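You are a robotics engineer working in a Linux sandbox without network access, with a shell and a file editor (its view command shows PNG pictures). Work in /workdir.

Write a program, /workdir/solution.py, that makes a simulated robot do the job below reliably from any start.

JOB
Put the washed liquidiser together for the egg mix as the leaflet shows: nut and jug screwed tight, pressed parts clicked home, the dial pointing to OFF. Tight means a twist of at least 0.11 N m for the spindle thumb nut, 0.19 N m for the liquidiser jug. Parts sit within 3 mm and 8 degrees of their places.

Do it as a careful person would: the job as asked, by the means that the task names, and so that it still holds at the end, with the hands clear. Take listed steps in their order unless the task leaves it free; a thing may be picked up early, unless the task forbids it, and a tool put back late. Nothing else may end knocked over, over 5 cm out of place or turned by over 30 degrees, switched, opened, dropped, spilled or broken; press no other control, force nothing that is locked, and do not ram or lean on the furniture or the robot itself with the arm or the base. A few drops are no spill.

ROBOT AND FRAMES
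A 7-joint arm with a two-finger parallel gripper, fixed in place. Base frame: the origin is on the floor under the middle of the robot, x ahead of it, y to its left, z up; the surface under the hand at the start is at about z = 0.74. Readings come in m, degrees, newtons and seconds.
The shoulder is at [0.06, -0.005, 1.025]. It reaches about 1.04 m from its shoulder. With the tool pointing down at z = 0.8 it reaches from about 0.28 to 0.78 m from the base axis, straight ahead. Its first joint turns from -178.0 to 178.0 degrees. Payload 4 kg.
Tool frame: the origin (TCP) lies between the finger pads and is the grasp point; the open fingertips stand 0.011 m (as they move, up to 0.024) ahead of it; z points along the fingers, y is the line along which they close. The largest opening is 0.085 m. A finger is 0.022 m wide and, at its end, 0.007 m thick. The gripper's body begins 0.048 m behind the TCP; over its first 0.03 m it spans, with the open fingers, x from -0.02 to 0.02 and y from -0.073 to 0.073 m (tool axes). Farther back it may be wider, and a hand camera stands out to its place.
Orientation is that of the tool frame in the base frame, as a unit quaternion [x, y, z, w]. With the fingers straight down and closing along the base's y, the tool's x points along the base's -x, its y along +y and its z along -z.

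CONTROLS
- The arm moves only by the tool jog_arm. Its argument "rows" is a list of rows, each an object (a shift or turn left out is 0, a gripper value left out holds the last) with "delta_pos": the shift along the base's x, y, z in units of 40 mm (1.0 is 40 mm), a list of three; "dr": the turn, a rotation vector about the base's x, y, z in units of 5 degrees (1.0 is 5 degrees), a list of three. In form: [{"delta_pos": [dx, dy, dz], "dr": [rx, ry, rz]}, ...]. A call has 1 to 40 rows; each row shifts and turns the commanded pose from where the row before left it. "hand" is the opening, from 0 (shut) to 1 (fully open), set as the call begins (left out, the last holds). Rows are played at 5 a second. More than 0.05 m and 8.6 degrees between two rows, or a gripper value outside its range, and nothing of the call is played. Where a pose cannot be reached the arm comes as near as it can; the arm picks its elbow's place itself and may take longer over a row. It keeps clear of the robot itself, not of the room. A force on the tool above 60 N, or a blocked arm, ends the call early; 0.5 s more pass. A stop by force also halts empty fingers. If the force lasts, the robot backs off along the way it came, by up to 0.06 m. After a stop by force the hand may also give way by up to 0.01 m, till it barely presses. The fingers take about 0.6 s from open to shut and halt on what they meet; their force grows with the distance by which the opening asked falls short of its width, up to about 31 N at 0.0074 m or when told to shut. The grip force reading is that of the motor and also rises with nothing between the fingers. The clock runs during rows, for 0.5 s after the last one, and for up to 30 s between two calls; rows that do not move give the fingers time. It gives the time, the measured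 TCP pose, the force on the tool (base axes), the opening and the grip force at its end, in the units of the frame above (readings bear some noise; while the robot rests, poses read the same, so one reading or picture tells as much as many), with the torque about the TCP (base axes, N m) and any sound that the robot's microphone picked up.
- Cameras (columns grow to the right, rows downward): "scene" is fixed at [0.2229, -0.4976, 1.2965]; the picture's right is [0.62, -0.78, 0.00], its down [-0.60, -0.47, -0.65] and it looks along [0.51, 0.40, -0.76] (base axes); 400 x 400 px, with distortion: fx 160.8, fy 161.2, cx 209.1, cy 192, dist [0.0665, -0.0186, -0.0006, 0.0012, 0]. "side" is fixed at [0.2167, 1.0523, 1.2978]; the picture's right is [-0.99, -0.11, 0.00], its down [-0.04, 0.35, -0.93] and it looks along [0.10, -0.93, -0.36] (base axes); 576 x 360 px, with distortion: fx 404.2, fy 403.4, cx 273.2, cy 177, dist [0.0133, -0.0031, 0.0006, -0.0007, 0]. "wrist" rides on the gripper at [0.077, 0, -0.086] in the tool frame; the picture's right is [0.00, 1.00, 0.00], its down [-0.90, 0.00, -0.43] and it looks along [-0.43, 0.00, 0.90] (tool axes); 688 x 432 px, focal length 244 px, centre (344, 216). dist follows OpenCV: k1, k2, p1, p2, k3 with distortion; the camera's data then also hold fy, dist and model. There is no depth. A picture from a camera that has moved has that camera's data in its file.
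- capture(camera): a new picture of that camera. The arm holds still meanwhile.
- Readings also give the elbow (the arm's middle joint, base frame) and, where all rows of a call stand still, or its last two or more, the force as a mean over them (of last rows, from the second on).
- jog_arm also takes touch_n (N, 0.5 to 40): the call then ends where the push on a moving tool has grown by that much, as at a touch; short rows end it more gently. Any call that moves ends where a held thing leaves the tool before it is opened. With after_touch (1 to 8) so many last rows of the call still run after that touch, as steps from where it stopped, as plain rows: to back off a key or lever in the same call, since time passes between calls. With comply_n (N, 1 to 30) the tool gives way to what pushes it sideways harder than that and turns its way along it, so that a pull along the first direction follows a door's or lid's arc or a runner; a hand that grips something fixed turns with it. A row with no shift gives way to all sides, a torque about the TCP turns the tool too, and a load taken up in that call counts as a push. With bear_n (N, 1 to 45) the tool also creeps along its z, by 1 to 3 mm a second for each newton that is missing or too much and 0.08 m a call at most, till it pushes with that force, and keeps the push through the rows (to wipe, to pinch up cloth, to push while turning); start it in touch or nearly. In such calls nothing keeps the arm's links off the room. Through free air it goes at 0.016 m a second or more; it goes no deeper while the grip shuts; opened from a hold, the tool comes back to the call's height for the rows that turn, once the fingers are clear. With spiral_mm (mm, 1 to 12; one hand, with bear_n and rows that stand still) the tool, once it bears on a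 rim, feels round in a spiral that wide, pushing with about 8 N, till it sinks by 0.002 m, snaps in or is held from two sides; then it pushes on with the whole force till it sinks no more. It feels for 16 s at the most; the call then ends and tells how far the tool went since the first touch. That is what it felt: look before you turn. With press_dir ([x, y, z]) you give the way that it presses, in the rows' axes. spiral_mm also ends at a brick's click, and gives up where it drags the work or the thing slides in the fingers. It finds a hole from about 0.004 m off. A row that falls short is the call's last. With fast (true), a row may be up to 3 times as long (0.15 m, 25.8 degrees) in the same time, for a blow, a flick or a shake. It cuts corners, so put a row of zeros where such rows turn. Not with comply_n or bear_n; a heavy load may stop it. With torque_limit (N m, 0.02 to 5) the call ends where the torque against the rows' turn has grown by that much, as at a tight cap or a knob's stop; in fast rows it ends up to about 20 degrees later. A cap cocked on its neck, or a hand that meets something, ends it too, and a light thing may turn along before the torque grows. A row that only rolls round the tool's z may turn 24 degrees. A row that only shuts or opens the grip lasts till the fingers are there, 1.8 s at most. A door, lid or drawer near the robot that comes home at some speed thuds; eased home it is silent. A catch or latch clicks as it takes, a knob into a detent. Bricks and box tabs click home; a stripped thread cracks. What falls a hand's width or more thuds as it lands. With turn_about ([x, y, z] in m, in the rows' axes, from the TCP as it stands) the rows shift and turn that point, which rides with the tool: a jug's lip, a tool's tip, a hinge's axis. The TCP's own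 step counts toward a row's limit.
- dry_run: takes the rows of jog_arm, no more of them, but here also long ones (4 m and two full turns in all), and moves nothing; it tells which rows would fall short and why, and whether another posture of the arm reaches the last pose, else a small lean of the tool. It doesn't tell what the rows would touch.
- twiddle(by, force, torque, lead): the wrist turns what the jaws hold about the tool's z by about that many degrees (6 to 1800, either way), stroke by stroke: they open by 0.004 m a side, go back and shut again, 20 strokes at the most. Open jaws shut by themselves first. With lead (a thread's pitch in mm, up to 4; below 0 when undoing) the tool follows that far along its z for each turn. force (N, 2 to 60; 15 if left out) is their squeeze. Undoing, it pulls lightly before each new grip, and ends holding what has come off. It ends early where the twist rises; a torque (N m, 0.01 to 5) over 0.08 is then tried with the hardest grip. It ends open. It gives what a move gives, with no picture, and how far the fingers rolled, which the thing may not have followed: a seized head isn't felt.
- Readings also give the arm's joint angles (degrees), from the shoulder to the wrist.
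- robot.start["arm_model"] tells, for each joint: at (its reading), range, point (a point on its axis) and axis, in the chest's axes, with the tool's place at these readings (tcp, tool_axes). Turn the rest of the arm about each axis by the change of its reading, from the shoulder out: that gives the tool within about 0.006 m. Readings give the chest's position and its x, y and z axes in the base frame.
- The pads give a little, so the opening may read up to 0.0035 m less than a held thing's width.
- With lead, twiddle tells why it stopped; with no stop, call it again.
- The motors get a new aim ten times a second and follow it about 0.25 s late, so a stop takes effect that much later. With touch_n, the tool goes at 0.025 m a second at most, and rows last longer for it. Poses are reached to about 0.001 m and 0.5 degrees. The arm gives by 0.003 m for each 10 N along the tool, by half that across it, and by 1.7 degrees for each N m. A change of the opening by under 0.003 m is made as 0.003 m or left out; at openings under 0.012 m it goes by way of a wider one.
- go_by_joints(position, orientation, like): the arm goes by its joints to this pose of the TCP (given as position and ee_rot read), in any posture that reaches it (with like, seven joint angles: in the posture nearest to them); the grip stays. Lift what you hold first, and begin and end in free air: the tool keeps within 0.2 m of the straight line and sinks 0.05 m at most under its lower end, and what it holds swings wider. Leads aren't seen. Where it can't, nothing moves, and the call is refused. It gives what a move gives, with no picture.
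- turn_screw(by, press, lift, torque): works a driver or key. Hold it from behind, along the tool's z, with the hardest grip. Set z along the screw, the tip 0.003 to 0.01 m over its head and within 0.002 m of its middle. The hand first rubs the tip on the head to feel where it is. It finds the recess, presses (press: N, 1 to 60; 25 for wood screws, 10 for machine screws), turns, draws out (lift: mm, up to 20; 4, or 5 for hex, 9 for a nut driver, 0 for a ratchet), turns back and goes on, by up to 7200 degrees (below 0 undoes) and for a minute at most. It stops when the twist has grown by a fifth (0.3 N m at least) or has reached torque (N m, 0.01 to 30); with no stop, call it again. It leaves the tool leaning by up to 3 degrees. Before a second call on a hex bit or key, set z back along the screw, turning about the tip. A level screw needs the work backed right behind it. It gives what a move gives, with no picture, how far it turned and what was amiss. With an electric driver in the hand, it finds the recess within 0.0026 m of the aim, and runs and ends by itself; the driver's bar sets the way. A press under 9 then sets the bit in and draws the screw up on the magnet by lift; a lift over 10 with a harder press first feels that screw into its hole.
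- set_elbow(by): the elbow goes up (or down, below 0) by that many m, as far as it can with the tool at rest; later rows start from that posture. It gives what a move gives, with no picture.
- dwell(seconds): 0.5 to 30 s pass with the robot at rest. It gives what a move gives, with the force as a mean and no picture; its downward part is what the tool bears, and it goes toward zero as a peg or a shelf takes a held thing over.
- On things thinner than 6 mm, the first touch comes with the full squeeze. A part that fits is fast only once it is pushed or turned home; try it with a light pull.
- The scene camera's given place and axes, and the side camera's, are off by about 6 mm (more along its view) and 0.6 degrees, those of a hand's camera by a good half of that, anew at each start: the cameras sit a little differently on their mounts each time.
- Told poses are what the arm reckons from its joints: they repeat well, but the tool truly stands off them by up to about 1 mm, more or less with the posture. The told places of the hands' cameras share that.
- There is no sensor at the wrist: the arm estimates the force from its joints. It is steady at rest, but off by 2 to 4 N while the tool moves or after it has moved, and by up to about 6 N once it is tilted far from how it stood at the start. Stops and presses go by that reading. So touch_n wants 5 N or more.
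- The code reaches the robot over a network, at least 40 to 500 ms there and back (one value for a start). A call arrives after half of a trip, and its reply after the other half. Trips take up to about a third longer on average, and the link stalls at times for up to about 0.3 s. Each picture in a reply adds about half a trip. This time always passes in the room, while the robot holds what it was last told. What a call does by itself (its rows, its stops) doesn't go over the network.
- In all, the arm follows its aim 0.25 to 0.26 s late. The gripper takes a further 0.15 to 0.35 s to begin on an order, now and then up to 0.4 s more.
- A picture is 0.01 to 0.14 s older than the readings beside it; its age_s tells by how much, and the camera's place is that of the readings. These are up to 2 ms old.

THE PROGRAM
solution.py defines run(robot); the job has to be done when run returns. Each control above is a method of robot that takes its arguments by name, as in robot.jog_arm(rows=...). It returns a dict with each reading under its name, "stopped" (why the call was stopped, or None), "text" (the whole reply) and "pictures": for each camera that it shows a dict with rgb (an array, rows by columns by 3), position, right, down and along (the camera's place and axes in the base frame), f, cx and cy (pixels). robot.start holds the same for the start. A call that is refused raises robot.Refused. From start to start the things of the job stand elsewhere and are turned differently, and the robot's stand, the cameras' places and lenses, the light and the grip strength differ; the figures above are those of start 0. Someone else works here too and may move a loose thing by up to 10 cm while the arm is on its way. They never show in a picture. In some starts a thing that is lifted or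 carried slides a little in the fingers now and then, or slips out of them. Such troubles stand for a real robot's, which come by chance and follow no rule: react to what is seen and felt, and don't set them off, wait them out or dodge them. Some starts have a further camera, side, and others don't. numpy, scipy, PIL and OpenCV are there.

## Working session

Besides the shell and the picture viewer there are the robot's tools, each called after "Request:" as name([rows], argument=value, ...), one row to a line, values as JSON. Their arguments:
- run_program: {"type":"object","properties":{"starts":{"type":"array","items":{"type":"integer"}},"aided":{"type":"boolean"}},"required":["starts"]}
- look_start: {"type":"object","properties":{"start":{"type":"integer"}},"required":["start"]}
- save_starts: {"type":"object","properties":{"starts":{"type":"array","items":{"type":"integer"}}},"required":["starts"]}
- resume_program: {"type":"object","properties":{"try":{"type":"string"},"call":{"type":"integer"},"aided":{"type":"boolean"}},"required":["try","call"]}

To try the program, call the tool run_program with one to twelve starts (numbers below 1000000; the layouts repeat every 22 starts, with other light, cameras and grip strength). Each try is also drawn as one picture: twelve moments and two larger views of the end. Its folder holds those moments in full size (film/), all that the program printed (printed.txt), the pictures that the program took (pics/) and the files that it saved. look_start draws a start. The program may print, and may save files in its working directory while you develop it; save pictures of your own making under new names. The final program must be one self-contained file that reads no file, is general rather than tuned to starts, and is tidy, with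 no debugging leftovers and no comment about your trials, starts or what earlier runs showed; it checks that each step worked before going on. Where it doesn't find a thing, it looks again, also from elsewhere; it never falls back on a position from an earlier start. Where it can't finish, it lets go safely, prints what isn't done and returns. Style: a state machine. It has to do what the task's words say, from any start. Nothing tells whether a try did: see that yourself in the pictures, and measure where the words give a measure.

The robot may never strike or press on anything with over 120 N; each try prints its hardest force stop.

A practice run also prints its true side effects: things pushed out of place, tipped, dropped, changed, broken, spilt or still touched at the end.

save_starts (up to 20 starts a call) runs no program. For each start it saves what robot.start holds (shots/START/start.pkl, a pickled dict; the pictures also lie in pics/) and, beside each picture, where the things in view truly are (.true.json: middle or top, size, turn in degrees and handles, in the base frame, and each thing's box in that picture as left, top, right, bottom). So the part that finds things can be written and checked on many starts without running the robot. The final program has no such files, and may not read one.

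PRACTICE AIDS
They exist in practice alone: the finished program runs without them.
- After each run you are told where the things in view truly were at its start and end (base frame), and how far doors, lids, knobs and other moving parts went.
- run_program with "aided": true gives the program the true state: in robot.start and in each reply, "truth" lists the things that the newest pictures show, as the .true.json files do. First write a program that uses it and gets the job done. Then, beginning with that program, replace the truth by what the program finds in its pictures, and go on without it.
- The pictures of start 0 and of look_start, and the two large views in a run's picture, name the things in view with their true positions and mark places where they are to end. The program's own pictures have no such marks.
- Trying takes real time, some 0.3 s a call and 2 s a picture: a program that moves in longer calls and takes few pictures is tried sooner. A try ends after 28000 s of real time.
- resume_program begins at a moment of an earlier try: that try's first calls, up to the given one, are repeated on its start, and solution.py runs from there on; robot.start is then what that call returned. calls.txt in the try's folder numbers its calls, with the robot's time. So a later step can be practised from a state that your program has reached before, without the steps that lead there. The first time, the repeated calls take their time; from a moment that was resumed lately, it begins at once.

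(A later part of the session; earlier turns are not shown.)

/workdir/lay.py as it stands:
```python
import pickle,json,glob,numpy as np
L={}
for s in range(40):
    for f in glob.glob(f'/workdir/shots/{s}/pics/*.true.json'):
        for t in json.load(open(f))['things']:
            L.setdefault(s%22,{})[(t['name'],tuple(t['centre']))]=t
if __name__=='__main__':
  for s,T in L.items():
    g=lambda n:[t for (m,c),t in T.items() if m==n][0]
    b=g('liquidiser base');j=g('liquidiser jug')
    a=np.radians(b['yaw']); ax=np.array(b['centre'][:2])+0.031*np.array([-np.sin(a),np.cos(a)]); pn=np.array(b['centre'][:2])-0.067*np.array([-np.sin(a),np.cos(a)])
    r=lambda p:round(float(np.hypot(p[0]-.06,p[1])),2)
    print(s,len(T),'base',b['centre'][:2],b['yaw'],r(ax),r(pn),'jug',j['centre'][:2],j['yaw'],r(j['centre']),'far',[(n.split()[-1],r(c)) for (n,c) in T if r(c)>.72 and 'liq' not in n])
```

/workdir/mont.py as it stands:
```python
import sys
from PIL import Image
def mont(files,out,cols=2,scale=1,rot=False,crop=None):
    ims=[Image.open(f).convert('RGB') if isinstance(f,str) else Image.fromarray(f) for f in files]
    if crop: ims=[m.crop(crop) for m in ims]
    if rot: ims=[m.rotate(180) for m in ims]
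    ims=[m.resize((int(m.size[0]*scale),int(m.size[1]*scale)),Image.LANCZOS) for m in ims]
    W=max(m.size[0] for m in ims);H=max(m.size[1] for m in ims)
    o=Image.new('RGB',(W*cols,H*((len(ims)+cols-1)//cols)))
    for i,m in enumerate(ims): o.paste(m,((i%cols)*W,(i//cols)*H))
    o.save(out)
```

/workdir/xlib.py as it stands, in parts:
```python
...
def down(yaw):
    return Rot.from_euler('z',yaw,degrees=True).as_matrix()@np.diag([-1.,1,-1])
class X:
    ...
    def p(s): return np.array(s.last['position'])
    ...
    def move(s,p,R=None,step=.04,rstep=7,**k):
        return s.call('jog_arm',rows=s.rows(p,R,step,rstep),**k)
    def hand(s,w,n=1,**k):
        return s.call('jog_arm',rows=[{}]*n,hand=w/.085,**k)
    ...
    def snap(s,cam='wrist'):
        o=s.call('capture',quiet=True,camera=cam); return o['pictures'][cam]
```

View /workdir/v/a.png

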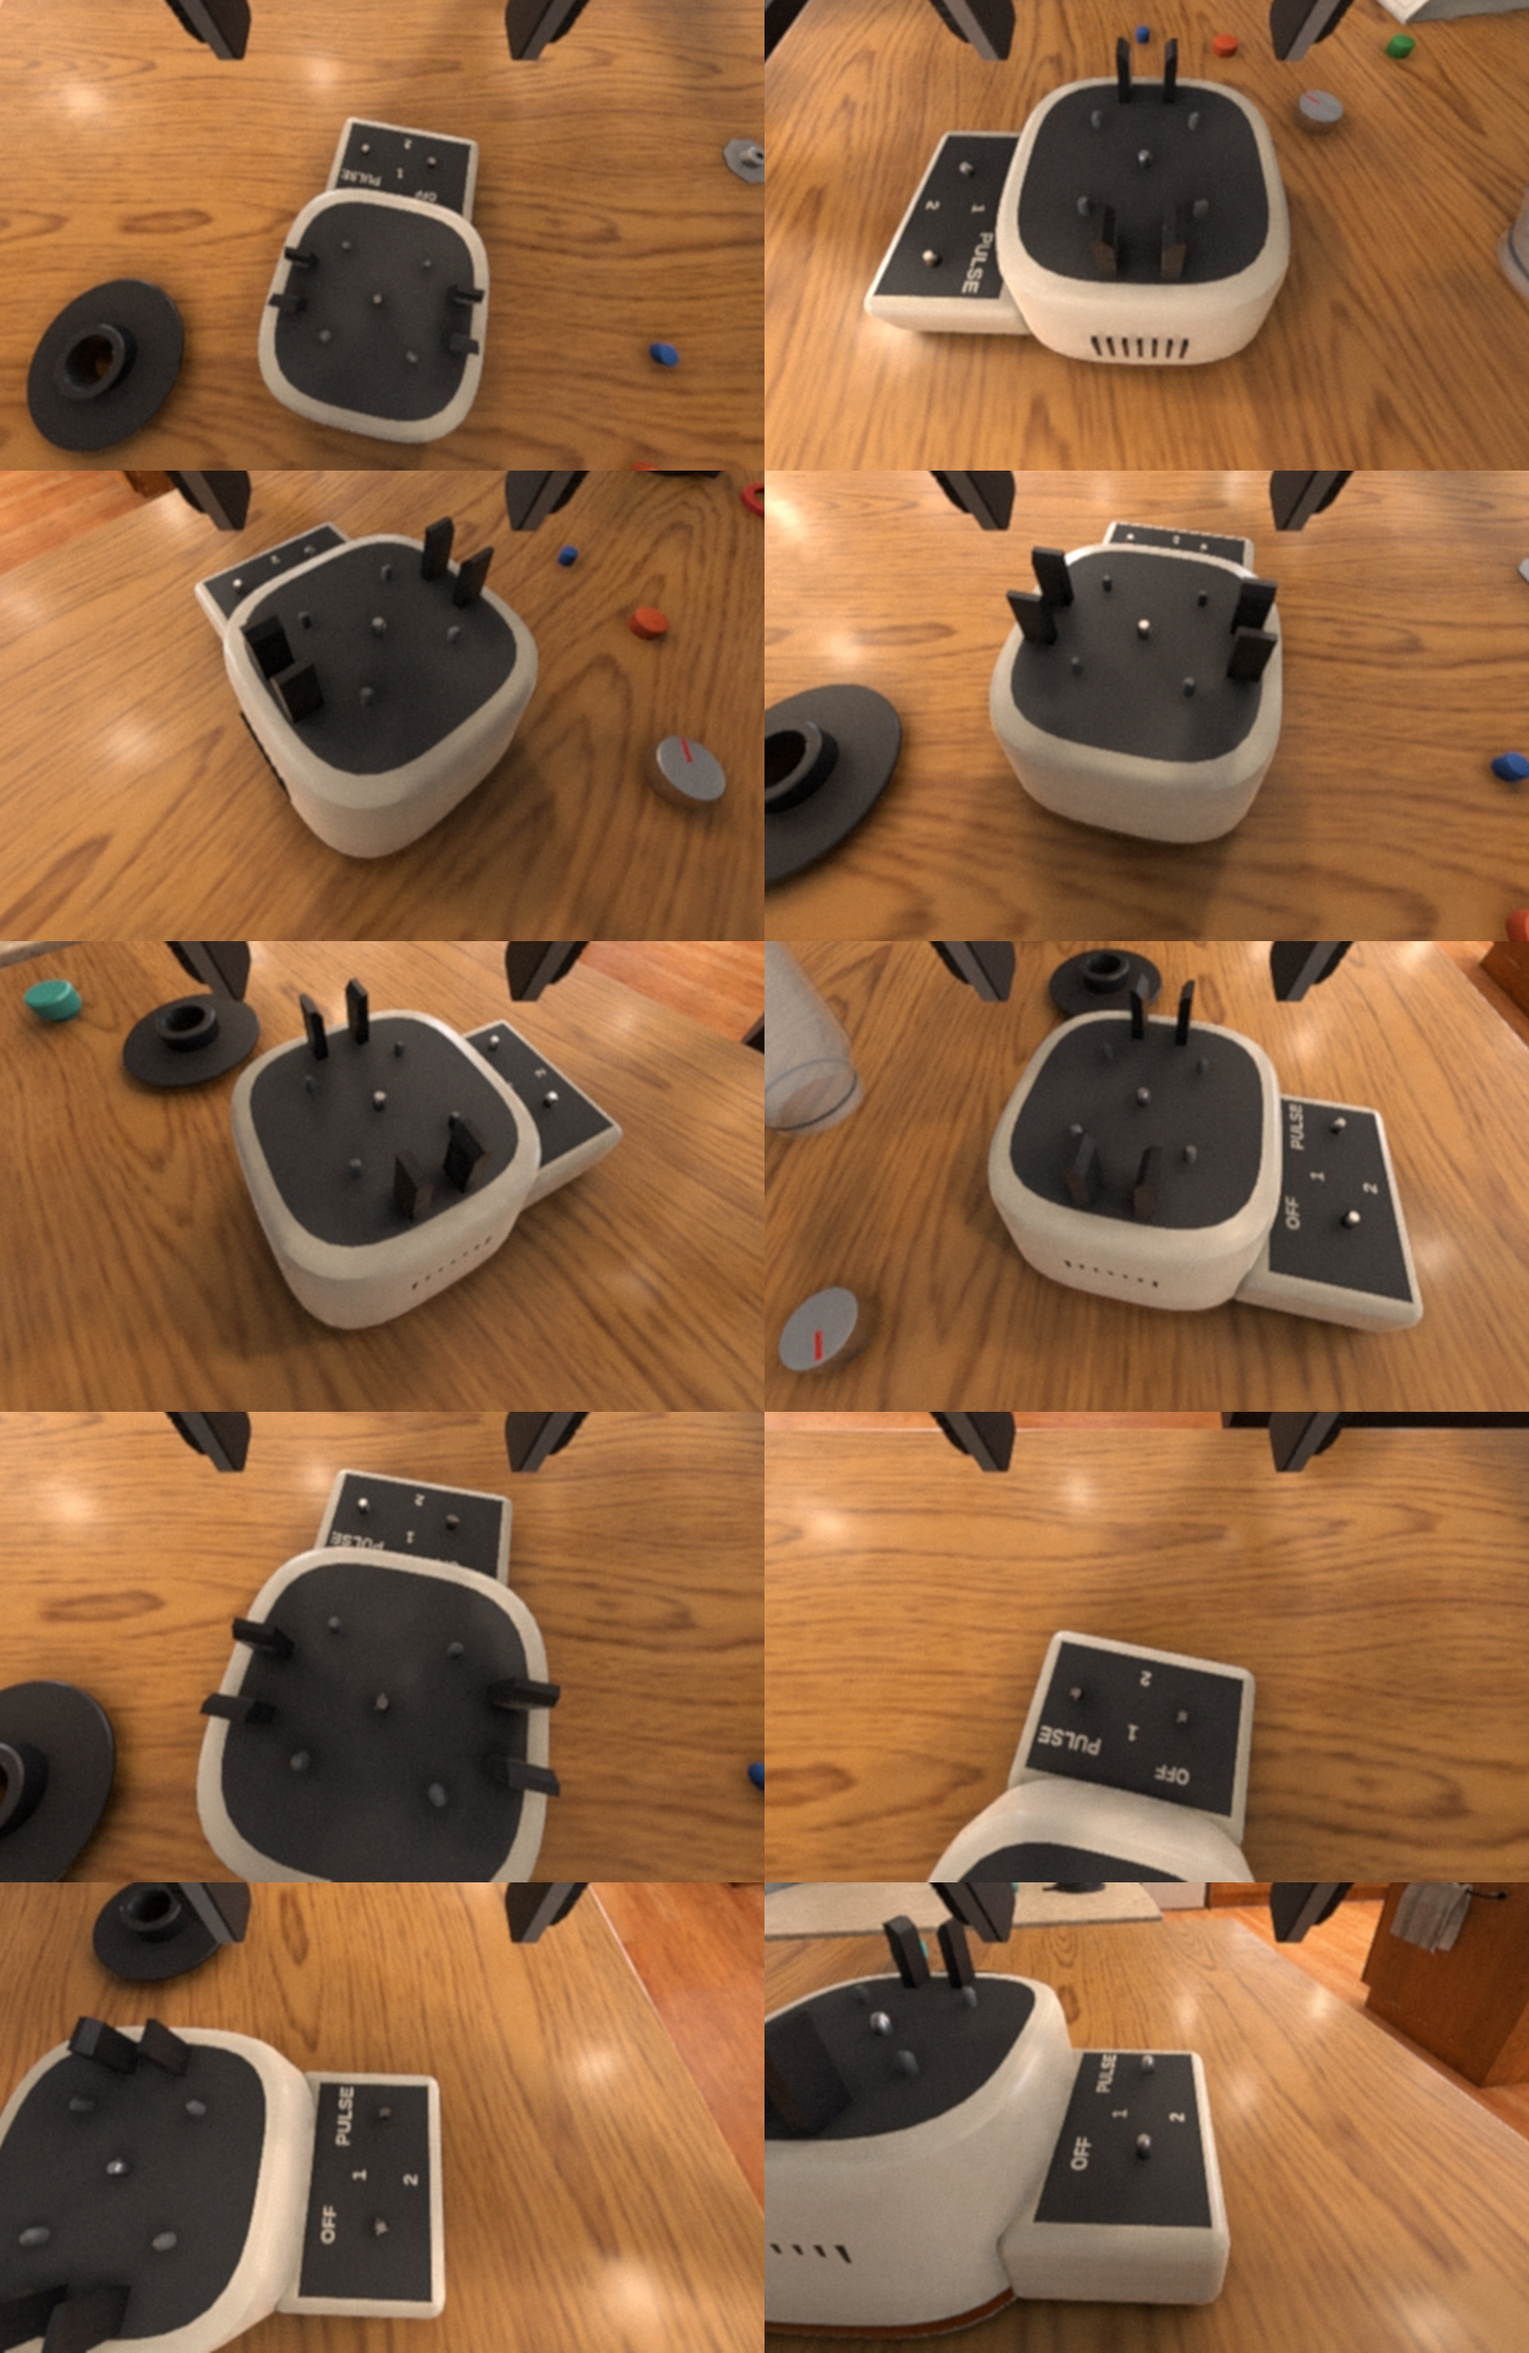

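View /workdir/v/b.png

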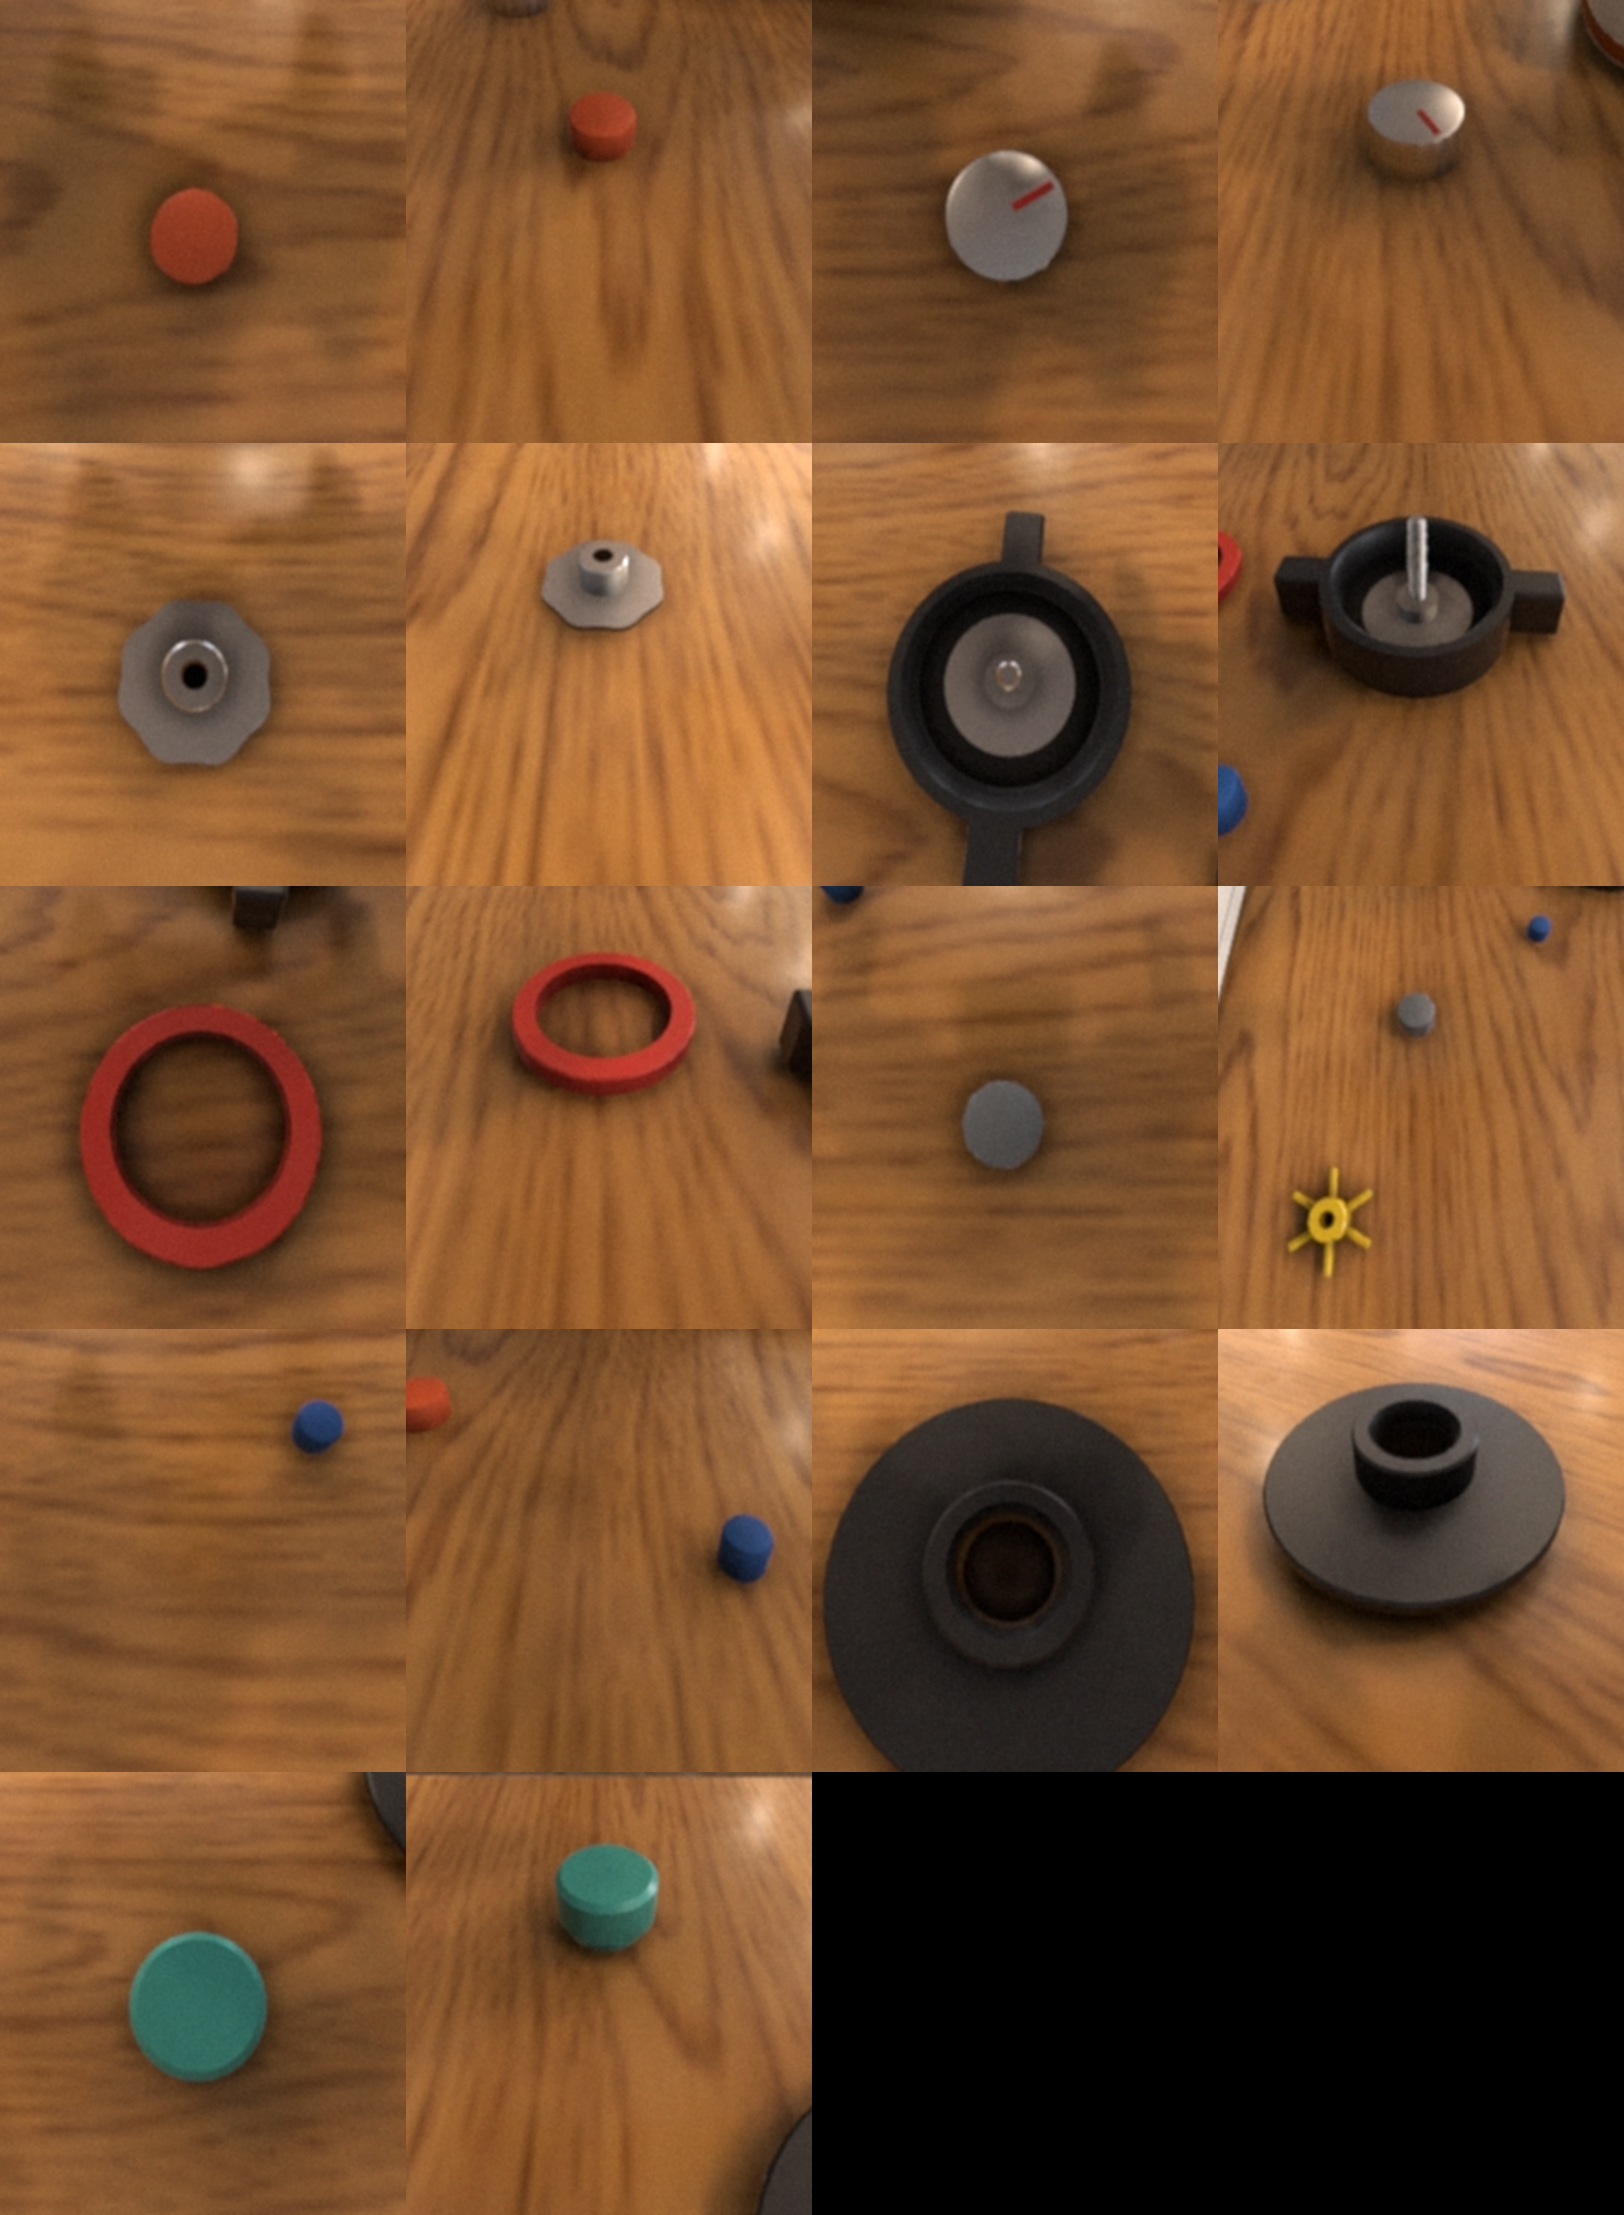

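```bash
cd /workdir
cat > fitb.py <<'E'
import numpy as np, json, glob, cv2
from PIL import Image
from scipy.spatial.transform import Rotation as Rot
from scipy.optimize import least_squares
from scipy.ndimage import map_coordinates
def load(f):
    c=json.load(open(f[:-3]+'json'));c['rgb']=np.array(Image.open(f).convert('RGB'))
    c['R']=Rot.from_matrix(np.array([c['right'],c['down'],c['along']]).T).as_matrix();c['p']=np.array(c['position'])
    c['g']=c['rgb'].astype(np.float32).mean(2);return c
def proj(c,P,d):
    R=c['R']@Rot.from_rotvec(d[3:6]).as_matrix();p=c['p']+c['R']@d[:3]
    q=(P-p)@R;return q[...,:2]/q[...,2:]*c['f']+[c['cx']-.5,c['cy']-.5]
def W(b,P): return P@Rot.from_euler('z',b[2]).as_matrix().T+[b[0],b[1],.74]
def rect(c,d,b,z,x0,x1,y0,y1,s):
    X,Y=np.meshgrid(np.arange(x0,x1,s),np.arange(y1,y0,-s))
    uv=proj(c,W(b,np.stack([X,Y,X*0+z],-1)),d).astype(np.float32)
    return cv2.remap(c['rgb'],uv[...,0],uv[...,1],cv2.INTER_CUBIC)
def model(m):
    a,bb,n,h,px,y0,y1,hp=m
    t=np.linspace(0,2*np.pi,120,endpoint=False)
    def se(t):
        r=(np.abs(np.cos(t)/a)**n+np.abs(np.sin(t)/bb)**n)**(-1/n);return np.stack([r*np.cos(t),r*np.sin(t),t*0+h],1)
    P=se(t);T=se(t+1e-3)-se(t-1e-3);N=np.stack([T[:,1],-T[:,0],T[:,2]],1);N/=np.linalg.norm(N,axis=1)[:,None]
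    Ps=[P];Ns=[N];u=np.linspace(.08,.92,20)
    for A,B,nn in [((-px,y0),(px,y0),(0,-1)),((-px,y0),(-px,y1),(-1,0)),((px,y0),(px,y1),(1,0))]:
        Ps.append(np.c_[np.outer(1-u,A)+np.outer(u,B),u*0+hp]);Ns.append(np.tile([*nn,0],(20,1)))
    return np.vstack(Ps),np.vstack(Ns)
def edges(c,P,N,d,rng):
    uv=proj(c,P,d);T=np.cross([0,0,1],N);t=proj(c,P+T*1e-4,d)-uv;t/=np.linalg.norm(t,axis=1)[:,None]
    n=np.c_[t[:,1],-t[:,0]];n*=np.sign(((proj(c,P+N*1e-4,d)-uv)*n).sum(1))[:,None]
    s=np.arange(-rng-3,rng+3.01,.25);S=uv[:,None]+s[None,:,None]*n[:,None]
    g=map_coordinates(c['g'],[S[...,1],S[...,0]],order=1,cval=np.nan)
    bl=map_coordinates(c['rgb'][...,2].astype(float),[S[...,1],S[...,0]],order=1,cval=np.nan)
    D=np.nan_to_num(g[:,16:-8]-g[:,8:-16]);k=D.argmax(1)+12;i=np.arange(len(P))
    lo=g[i,k-12];hi=g[i,k+12];ok=(hi>1.8*lo)&(bl[i,k+12]>.75*hi)&(hi>90)
    w=g[i[:,None],k[:,None]+np.arange(-10,11)];fr=((w-lo[:,None])/(hi-lo+1e-9)[:,None]).mean(1)
    e=s[k]+(.5-fr)*21*.25
    return uv+e[:,None]*n,n,ok
if __name__=='__main__':
    C=[load(f) for f in sorted(glob.glob('runs/004_start3/pics/*wrist.png'))[1:11]]
    a=np.radians(-102);x=np.r_[.477-.031*np.sin(a),-.225+.031*np.cos(a),a,np.zeros(6),.053,.053,3.5,.086,.043,-.123,-.068,.04]
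    for rng in (14,12,8,5,3,2,2):
        P,N=model(x[9:]);E=[edges(c,W(x,P),W(x,P+N)-W(x,P),x[3:9],rng) for c in C]
        def res(x):
            P,N=model(x[9:]);return np.concatenate([((proj(c,W(x,P),x[3:9])-e)*n).sum(1)[ok] for c,(e,n,ok) in zip(C,E)]+[[(x[15]+.068)*1e3]])
        r=least_squares(res,x,loss='cauchy',f_scale=rng/6,x_scale='jac');x=r.x
        print(len(r.fun),np.median(abs(r.fun)).round(3),x.round(4))
    np.save('fit3.npy',x)
    from mont import mont
    A=np.median([rect(c,x[3:9],x,x[12]+.007,-.07,.07,-.07,.07,.00025) for c in C[:7]],0).astype(np.uint8)
    B=np.median([rect(c,x[3:9],x,x[16]+.009,-.07,.07,-.16,-.02,.00025) for c in [C[i] for i in (0,1,5,7,8)]],0).astype(np.uint8)
    Cc=np.median([rect(c,x[3:9],x,.116,-.07,.07,-.07,.07,.00025) for c in [C[6]]],0).astype(np.uint8)
    out=[]
    for I in (A,B,Cc):
        I=(255*(I/255)**.6).astype(np.uint8)
        I[::40,::2]=(0,255,0);I[::2,::40]=(0,255,0);out.append(I)
    mont(out,'v/a.png',3)
E
python3 fitb.py
```

```text
1419 0.262 [ 5.0660e-01 -2.3210e-01 -1.7763e+00 -1.3000e-03 -3.5000e-03 -4.1000e-03
  1.1000e-03 -1.4000e-03 -7.0000e-04  5.1700e-02  5.1600e-02  3.2432e+00
  8.5000e-02  4.6600e-02 -1.2150e-01 -6.7900e-02  4.3900e-02]
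1468 0.178 [ 5.0660e-01 -2.3210e-01 -1.7764e+00 -1.3000e-03 -3.7000e-03 -4.1000e-03
 -3.0000e-04 -1.9000e-03  2.0000e-04  5.1800e-02  5.1700e-02  3.3457e+00
  8.5200e-02  4.6500e-02 -1.2150e-01 -6.8000e-02  4.4000e-02]
1457 0.174 [ 5.0660e-01 -2.3210e-01 -1.7764e+00 -1.3000e-03 -3.6000e-03 -4.1000e-03
  1.0000e-04 -1.9000e-03  1.0000e-04  5.1700e-02  5.1600e-02  3.3501e+00
  8.5200e-02  4.6600e-02 -1.2150e-01 -6.8000e-02  4.4000e-02]
1455 0.166 [ 5.0660e-01 -2.3210e-01 -1.7764e+00 -1.3000e-03 -3.5000e-03 -4.1000e-03
  4.0000e-04 -1.9000e-03  0.0000e+00  5.1700e-02  5.1600e-02  3.3529e+00
  8.5200e-02  4.6600e-02 -1.2150e-01 -6.8000e-02  4.4000e-02]
1444 0.158 [ 5.0660e-01 -2.3210e-01 -1.7764e+00 -1.3000e-03 -3.4000e-03 -4.2000e-03
  8.0000e-04 -2.0000e-03 -0.0000e+00  5.1700e-02  5.1600e-02  3.3537e+00
  8.5300e-02  4.6600e-02 -1.2160e-01 -6.8000e-02  4.4100e-02]
1440 0.154 [ 5.0660e-01 -2.3210e-01 -1.7764e+00 -1.3000e-03 -3.3000e-03 -4.2000e-03
  1.2000e-03 -2.1000e-03 -1.0000e-04  5.1700e-02  5.1600e-02  3.3536e+00
  8.5300e-02  4.6600e-02 -1.2160e-01 -6.8000e-02  4.4100e-02]
1439 0.155 [ 5.0660e-01 -2.3210e-01 -1.7764e+00 -1.3000e-03 -3.3000e-03 -4.2000e-03
  1.2000e-03 -2.0000e-03 -1.0000e-04  5.1700e-02  5.1600e-02  3.3536e+00
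  8.5300e-02  4.6600e-02 -1.2160e-01 -6.8000e-02  4.4100e-02]/workdir/fitb.py:22: RuntimeWarning: divide by zero encountered in power
  r=(np.abs(np.cos(t)/a)**n+np.abs(np.sin(t)/bb)**n)**(-1/n);return np.stack([r*np.cos(t),r*np.sin(t),t*0+h],1)
/workdir/fitb.py:22: RuntimeWarning: invalid value encountered in multiply
  r=(np.abs(np.cos(t)/a)**n+np.abs(np.sin(t)/bb)**n)**(-1/n);return np.stack([r*np.cos(t),r*np.sin(t),t*0+h],1)
/workdir/fitb.py:13: RuntimeWarning: invalid value encountered in matmul
  def W(b,P): return P@Rot.from_euler('z',b[2]).as_matrix().T+[b[0],b[1],.74]
```

View /workdir/v/a.png

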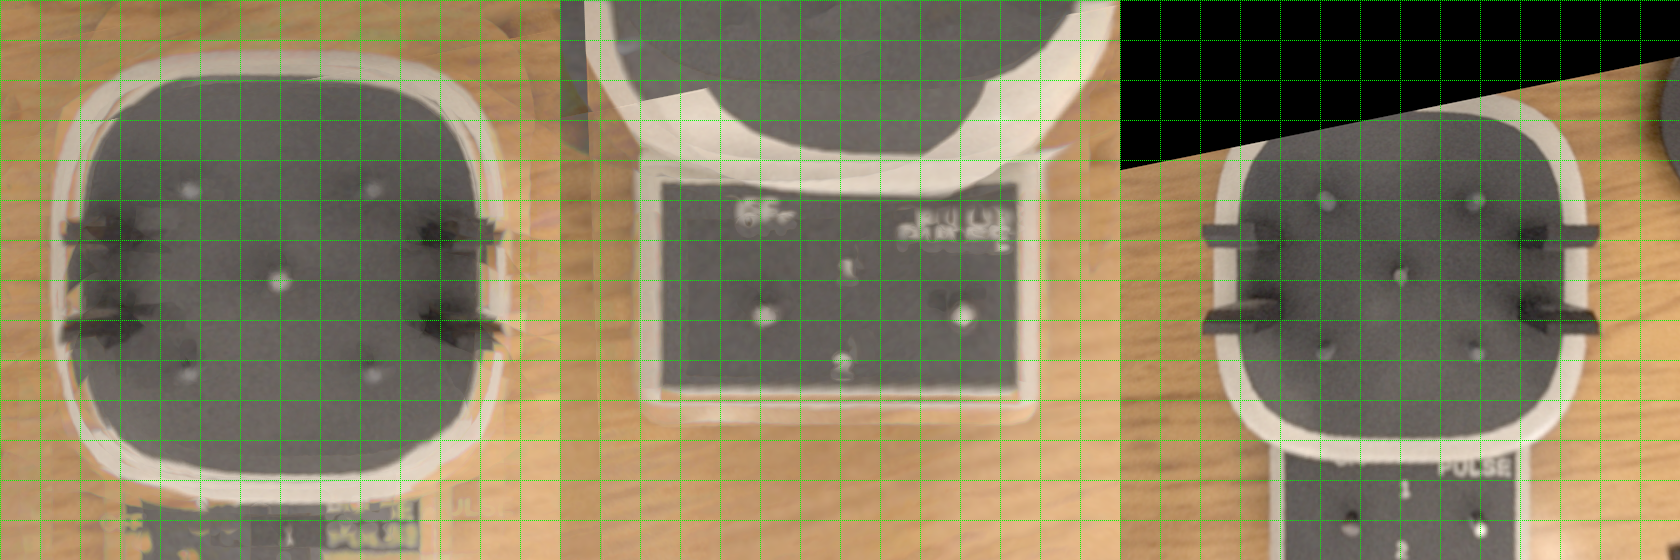

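```bash
cd /workdir; cat > side.py <<'E'
from fitb import *
from mont import mont
def section(c,d,P,hw,z0,z1,s):
    # view resampled on the vertical plane through P facing the camera
    v=P[:2]-c['p'][:2];v/=np.linalg.norm(v);r=np.array([v[1],-v[0],0])
    U,Z=np.meshgrid(np.arange(-hw,hw,s),np.arange(z1,z0,-s))
    Q=np.array([P[0],P[1],.74])+U[...,None]*r+Z[...,None]*[0,0,1]
    uv=proj(c,Q,d).astype(np.float32)
    return cv2.remap(c['rgb'],uv[...,0],uv[...,1],cv2.INTER_CUBIC)
def grid(I,n,g=.6):
    I=(255*(I/255)**g).astype(np.uint8);I[::n,::3]=(0,255,0);I[::3,::n]=(0,255,0);return I
if __name__=='__main__':
    x=np.load('fit3.npy');d=x[3:9]
    C=[load(f) for f in sorted(glob.glob('runs/004_start3/pics/*wrist.png'))[1:]]
    out=[]
    for (px,py,z),ids in [((0,0,.085),(1,3,5,9)),((.023,.023,.085),(2,3)),((-.023,-.023,.085),(5,9)),((-.019,-.099,.044),(1,4,5,9)),((.031,-.099,.044),(1,4,5,9))]:
        for i in ids: out.append(grid(section(C[i],d,W(x,np.array([px,py,0])),.01,z-.005,z+.015,.0001),50))
    mont(out,'v/a.png',8)
    out=[]
    for i,P,h in [(14,(.394,.091),.013),(16,(.556,.191),.024),(18,(.663,.17),.008),(24,(.542,-.417),.028)]:
        out.append(grid(rect(C[i],d,[*P,0],h,-.06,.06,-.06,.06,.01/32),32))
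    for i,P in [(15,(.394,.091)),(17,(.556,.191)),(27,(.616,-.525)),(25,(.542,-.417))]:
        out.append(grid(section(C[i],d,np.array(P),.06,-.04,.08,.01/32),32))
    mont(out,'v/b.png',4)
E
python3 side.py
```

```text
(no output)
```

View /workdir/v/a.png

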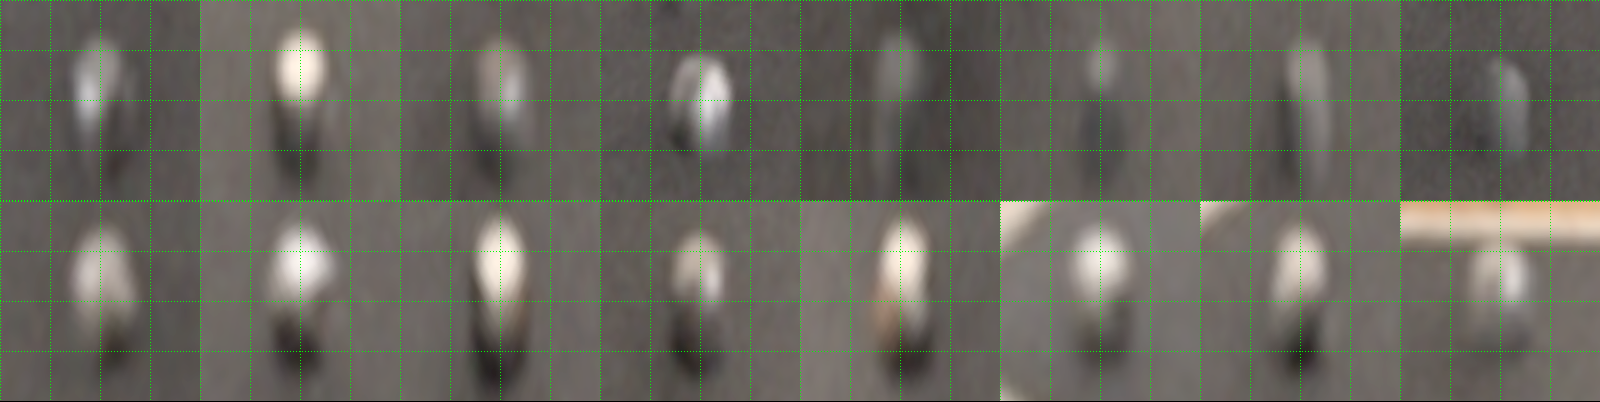

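View /workdir/v/b.png

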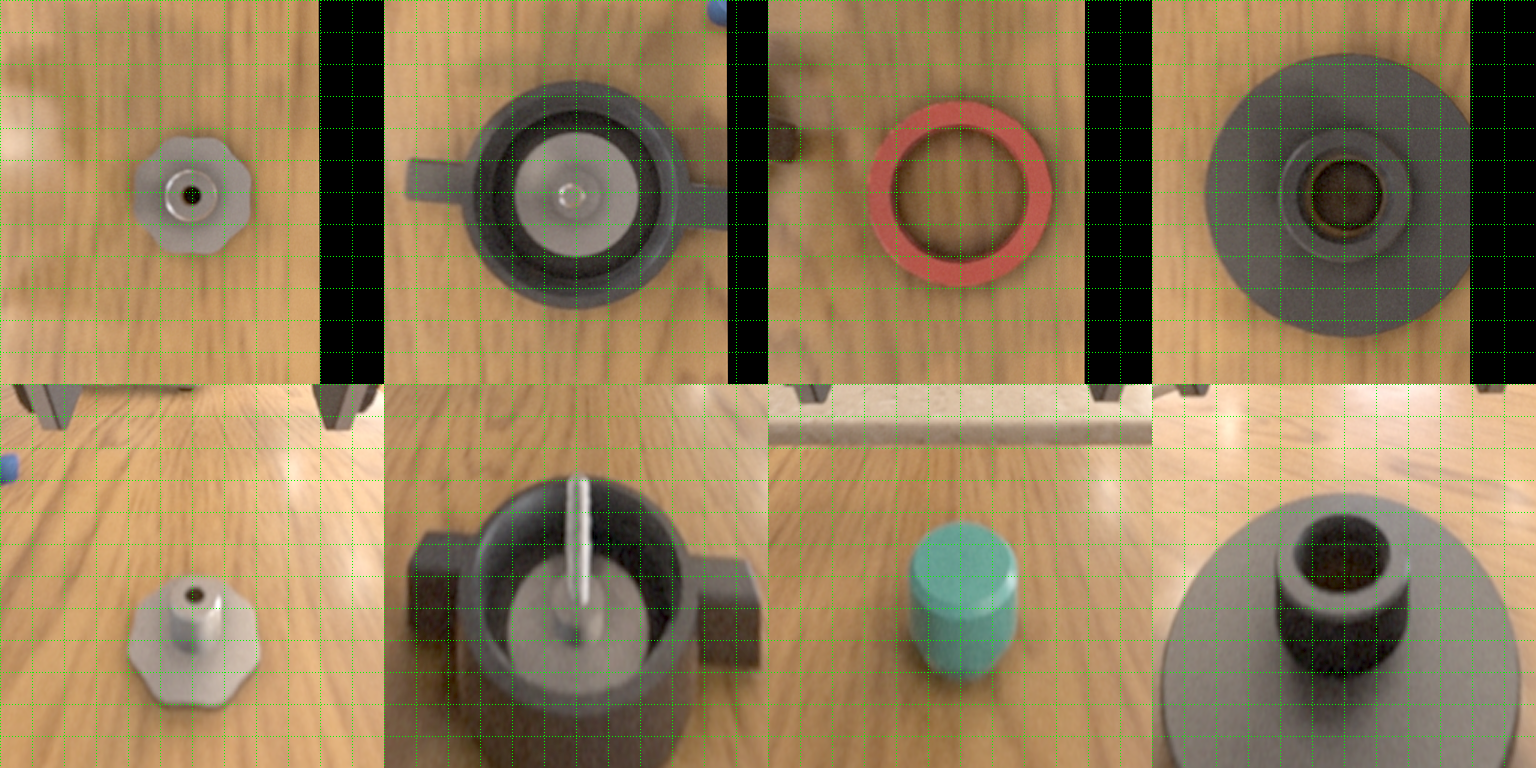

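```bash
cd /workdir
cat >> xlib.py <<'E'
def H(psi): return down(psi+180)
def tip(w): return 0.011+np.sqrt(0.05715**2-(w/2-0.0052)**2)-0.0433
def quat(R): return Rot.from_matrix(R).as_quat().tolist()
def brief(o,tag=''):
    ex=[l for l in o['text'].split('\n') if not l.startswith(('chest','elbow','time','position','ee_rot','force:','ft_torque','width','grip_force','joint'))]
    print(tag,'t',o['time'],o['position'],'F',o['force'],'T',o['ft_torque'],'w',o['width'],o['grip_force'],ex)
def rz(a): return Rot.from_euler('z',a,degrees=True).as_matrix()
class Y(X):
    def call(s,name,quiet=False,**k):
        o=getattr(s.r,name)(**k)
        if 'position' in o: s.last=o
        if 'truth' in o: s.truth=o['truth']
        if not quiet: brief(o,name[:3]+str({a:b for a,b in k.items() if a not in('rows',)}))
        return o
    def find(s,name,near=None):
        s.snap('scene')
        c=[t for t in s.truth if t['name']==name]
        if not c: s.snap('wrist');c=[t for t in s.truth if t['name']==name]
        if near is not None: c.sort(key=lambda t:np.linalg.norm(np.array(t['centre'])-near))
        print('TRUTH',c[0]['name'],c[0]['centre'],c[0]['yaw'],c[0]['tilt'],c[0]['foot_top_z'])
        return c[0]
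    def fine(s,p,R):
        s.move(p,R,quiet=True)
        for i in range(2):
            if np.linalg.norm(s.p-p)>.0003: s.move(p,R,quiet=True)
    def over(s,p,R,z=0.93):
        s.move([*s.p[:2],max(z,s.p[2])],quiet=True);s.move([p[0],p[1],z],R,quiet=True)
E
cat > e3.py <<'E'
def run(robot):
    x=Y(robot)
    B=np.array([.5066,-.2321,.74]);BY=np.degrees(-1.7764)
    x.call('go_by_joints',position=[0.45,0,1.05],orientation=quat(H(0)),like=[0,20,0,90,0,70,0])
    print(x.last.keys())
    for w in (.085,.06,.03,0):
        x.hand(w,quiet=True);x.move([.45,0,.74+tip(w)+.006],H(0))
        x.move(x.p-[0,0,.012],step=.001,touch_n=5)
        x.call('dwell',seconds=.5)
        x.move([.45,0,.8],H(0))
    for i in range(3): x.call('jog_arm',rows=[{}])
    for i in range(3): x.move([.45,0,.8],H(0))
    def pick(name,w,h,psi=None,t=None):
        t=t or x.find(name);c=np.array(t['centre']);psi=t['yaw']+psi if name=='speed dial' else psi
        x.hand(w+.016,quiet=True);x.over(c,H(psi));x.fine([c[0],c[1],.74+tip(w)+h],H(psi));x.hand(0,2)
        x.move(x.p+[0,0,.05])
    def put(name,P,w,h,psi):
        P=B+rz(BY)@P;z=P[2]+tip(w)+h;print('seat z',z,P)
        x.over(P,H(psi));x.fine([P[0],P[1],z+.014],H(psi));x.snap()
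        x.move(x.p-[0,0,.016],step=.001,touch_n=5)
        for i in range(8):
            o=x.move(x.p-[0,0,.0015],n=1)
            if o['force'][2]>25: break
        x.call('jog_arm',rows=[{}]*6,bear_n=26)
        x.hand(w+.008);x.move(x.p+[0,0,.04]);x.snap();x.find(name,P)
    pick('speed dial',.032,.004,-90);put('speed dial',[-.019,-.099,.044],.032,.004,BY-90+360)
E
python3 - <<'E'
s=open('/workdir/e3.py').read()
s=s.replace("pick('speed dial',.032,.004,-90);put('speed dial',[-.019,-.099,.044],.032,.004,BY-90+360)","""pick('speed dial',.032,.004,90);put('speed dial',[-.019,-.099,.044],.032,.004,BY+90)
    pick('drive gear',.022,.003,0);put('drive gear',[0,0,.0853],.022,.003,BY+90)
    pick('rubber buffer',.013,.003,0,x.find('rubber buffer',[.39,.2,.74]));put('rubber buffer',[.023,.023,.0853],.013,.003,BY+20)""")
open('/workdir/e3.py','w').write(s)
E
cat xlib.py e3.py > solution.py
```

```text
(no output)
```

Request:
run_program(starts=[3], aided=true)

```text
start 3: the program ran to its end; ended at 187 s after 114 calls; force stops 0; side effects: none; picture: runs/005_start3/film.png
truly, at the start (base frame, m): liquidiser base middle [0.477, -0.225, 0.798], turned -102.0 degrees; jug collar middle [0.556, 0.191, 0.765], turned 174.0 degrees; seal ring middle [0.663, 0.17, 0.744], turned -97.0 degrees; frothing disc middle [0.394, 0.091, 0.746], turned -81.0 degrees; egg beater star middle [0.721, 0.406, 0.746], turned 91.0 degrees; drive gear middle [0.611, -0.061, 0.746], turned 35.0 degrees; rubber buffer middle [0.389, 0.201, 0.746], turned 135.0 degrees; rubber buffer middle [0.609, 0.258, 0.746], turned 49.0 degrees; rubber buffer middle [0.418, 0.33, 0.746], turned 155.0 degrees; rubber buffer middle [0.54, -0.032, 0.746], turned -123.0 degrees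; spindle thumb nut middle [0.684, 0.314, 0.748], turned -105.0 degrees; liquidiser jug middle [0.746, -0.275, 0.806], turned 62.0 degrees; jug lid middle [0.542, -0.417, 0.754], turned 111.0 degrees; filler stopper middle [0.616, -0.525, 0.752], turned -75.0 degrees; speed dial middle [0.654, -0.156, 0.749], turned 30.0 degrees
truly, at the end (base frame, m): liquidiser base middle [0.476, -0.225, 0.798], turned -102.0 degrees; jug collar middle [0.556, 0.191, 0.765], turned 174.0 degrees; seal ring middle [0.663, 0.17, 0.744], turned -97.0 degrees; frothing disc middle [0.394, 0.091, 0.746], turned -81.0 degrees; egg beater star middle [0.721, 0.406, 0.746], turned 91.0 degrees; drive gear middle [0.507, -0.232, 0.831], turned 22.0 degrees; rubber buffer middle [0.526, -0.273, 0.831], turned 29.0 degrees; spindle thumb nut middle [0.684, 0.314, 0.748], turned -105.0 degrees; liquidiser jug middle [0.746, -0.275, 0.806], turned 62.0 degrees; jug lid middle [0.542, -0.417, 0.754], turned 111.0 degrees; filler stopper middle [0.616, -0.525, 0.752], turned -75.0 degrees; speed dial middle [0.414, -0.193, 0.793], turned -102.0 degrees; pulse button middle [0.766, -0.092, 0.747], turned -161.0 degrees
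36.2 [0.5066, -0.2313, 0.8524] F [-4.8, 2.7, 20.3] T [0.28, 0.14, 0.11] w 0.0215 42.4 []
jog{'bear_n': 26} t 138.4 [0.5065, -0.2313, 0.8524] F [-6.5, 3.5, 25.8] T [0.25, 0.17, 0.11] w 0.0215 42.6 ['mean force: [-6.41, 3.3, 25.3]']
jog{'hand': 0.3529411764705882} t 140.3 [0.5076, -0.2313, 0.8522] F [-0.3, -1.0, 0.5] T [0.14, -0.03, 0.04] w 0.0304 0.1 ['mean force: [-0.42, -1.08, 0.76]']
jog{} t 141.7 [0.5067, -0.2324, 0.8783] F [-0.7, -0.4, -0.2] T [-0.06, -0.19, 0.02] w 0.0304 0.1 []
TRUTH drive gear [0.507, -0.231, 0.831] 22.0 0 [0.825, 0.837]
TRUTH rubber buffer [0.389, 0.201, 0.746] 135.0 0 [0.74, 0.753]
jog{'hand': 0.0} t 155.8 [0.389, 0.2011, 0.7676] F [-0.2, -1.7, -0.6] T [0.04, -0.02, 0.04] w 0.0125 43.1 ['mean force: [-0.31, -1.82, -0.57]']
jog{} t 157.1 [0.3884, 0.2011, 0.8188] F [-0.5, -0.8, 1.1] T [0.0, -0.09, -0.03] w 0.0125 42.8 []
seat z 0.8531352124350648 [ 0.52441993 -0.25931121  0.8253    ]
jog{'touch_n': 5} t 170.3 [0.5246, -0.2594, 0.8634] F [-0.5, 0.8, 0.0] T [-0.11, -0.4, -0.07] w 0.0125 43.1 ["stopped in row 6: the force on the tool changed by as much as was asked; the commanded pose now lies on the row's line, as far along as the tool got"]
jog{'n': 1} t 171.5 [0.5247, -0.2595, 0.8626] F [-1.6, 2.3, 2.1] T [-0.08, -0.48, -0.13] w 0.0125 42.4 []
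jog{'n': 1} t 172.6 [0.5247, -0.2594, 0.861] F [-1.3, 1.6, 2.8] T [0.09, -0.39, -0.07] w 0.0125 42.9 []
jog{'n': 1} t 173.8 [0.5248, -0.2594, 0.8596] F [-0.6, 2.7, 2.3] T [-0.08, -0.26, -0.04] w 0.0125 42.7 []
jog{'n': 1} t 174.9 [0.5248, -0.2594, 0.8596] F [-1.2, 3.1, 4.7] T [-0.09, -0.21, -0.04] w 0.0125 42.2 []
jog{'n': 1} t 176.1 [0.5248, -0.2594, 0.8595] F [-1.7, 3.3, 6.4] T [-0.06, -0.2, -0.05] w 0.0125 42.6 []
jog{'n': 1} t 177.3 [0.5248, -0.2594, 0.8595] F [-2.6, 3.8, 9.5] T [-0.06, -0.18, -0.07] w 0.0125 42.8 []
jog{'n': 1} t 178.4 [0.5247, -0.2594, 0.8594] F [-1.8, 2.2, 10.5] T [-0.08, -0.24, -0.05] w 0.0125 42.7 []
jog{'n': 1} t 179.6 [0.5248, -0.2594, 0.8594] F [-4.1, 4.7, 14.8] T [-0.06, -0.16, -0.1] w 0.0125 42.7 []
jog{'bear_n': 26} t 181.8 [0.5249, -0.2594, 0.8588] F [-6.0, 6.5, 27.2] T [-0.09, -0.08, -0.19] w 0.0119 43.2 ['mean force: [-5.32, 5.63, 24.01]']
jog{'hand': 0.24705882352941172} t 184.3 [0.5277, -0.2588, 0.8587] F [4.2, -0.8, -1.2] T [0.06, -0.36, 0.06] w 0.0203 0.0 ['mean force: [2.56, -0.67, -0.28]']
jog{} t 185.7 [0.5233, -0.2597, 0.8835] F [-1.0, -0.6, -0.6] T [-0.06, -0.25, -0.04] w 0.0212 0.2 []
TRUTH rubber buffer [0.526, -0.273, 0.831] 29.0 87 [0.823, 0.84]
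```

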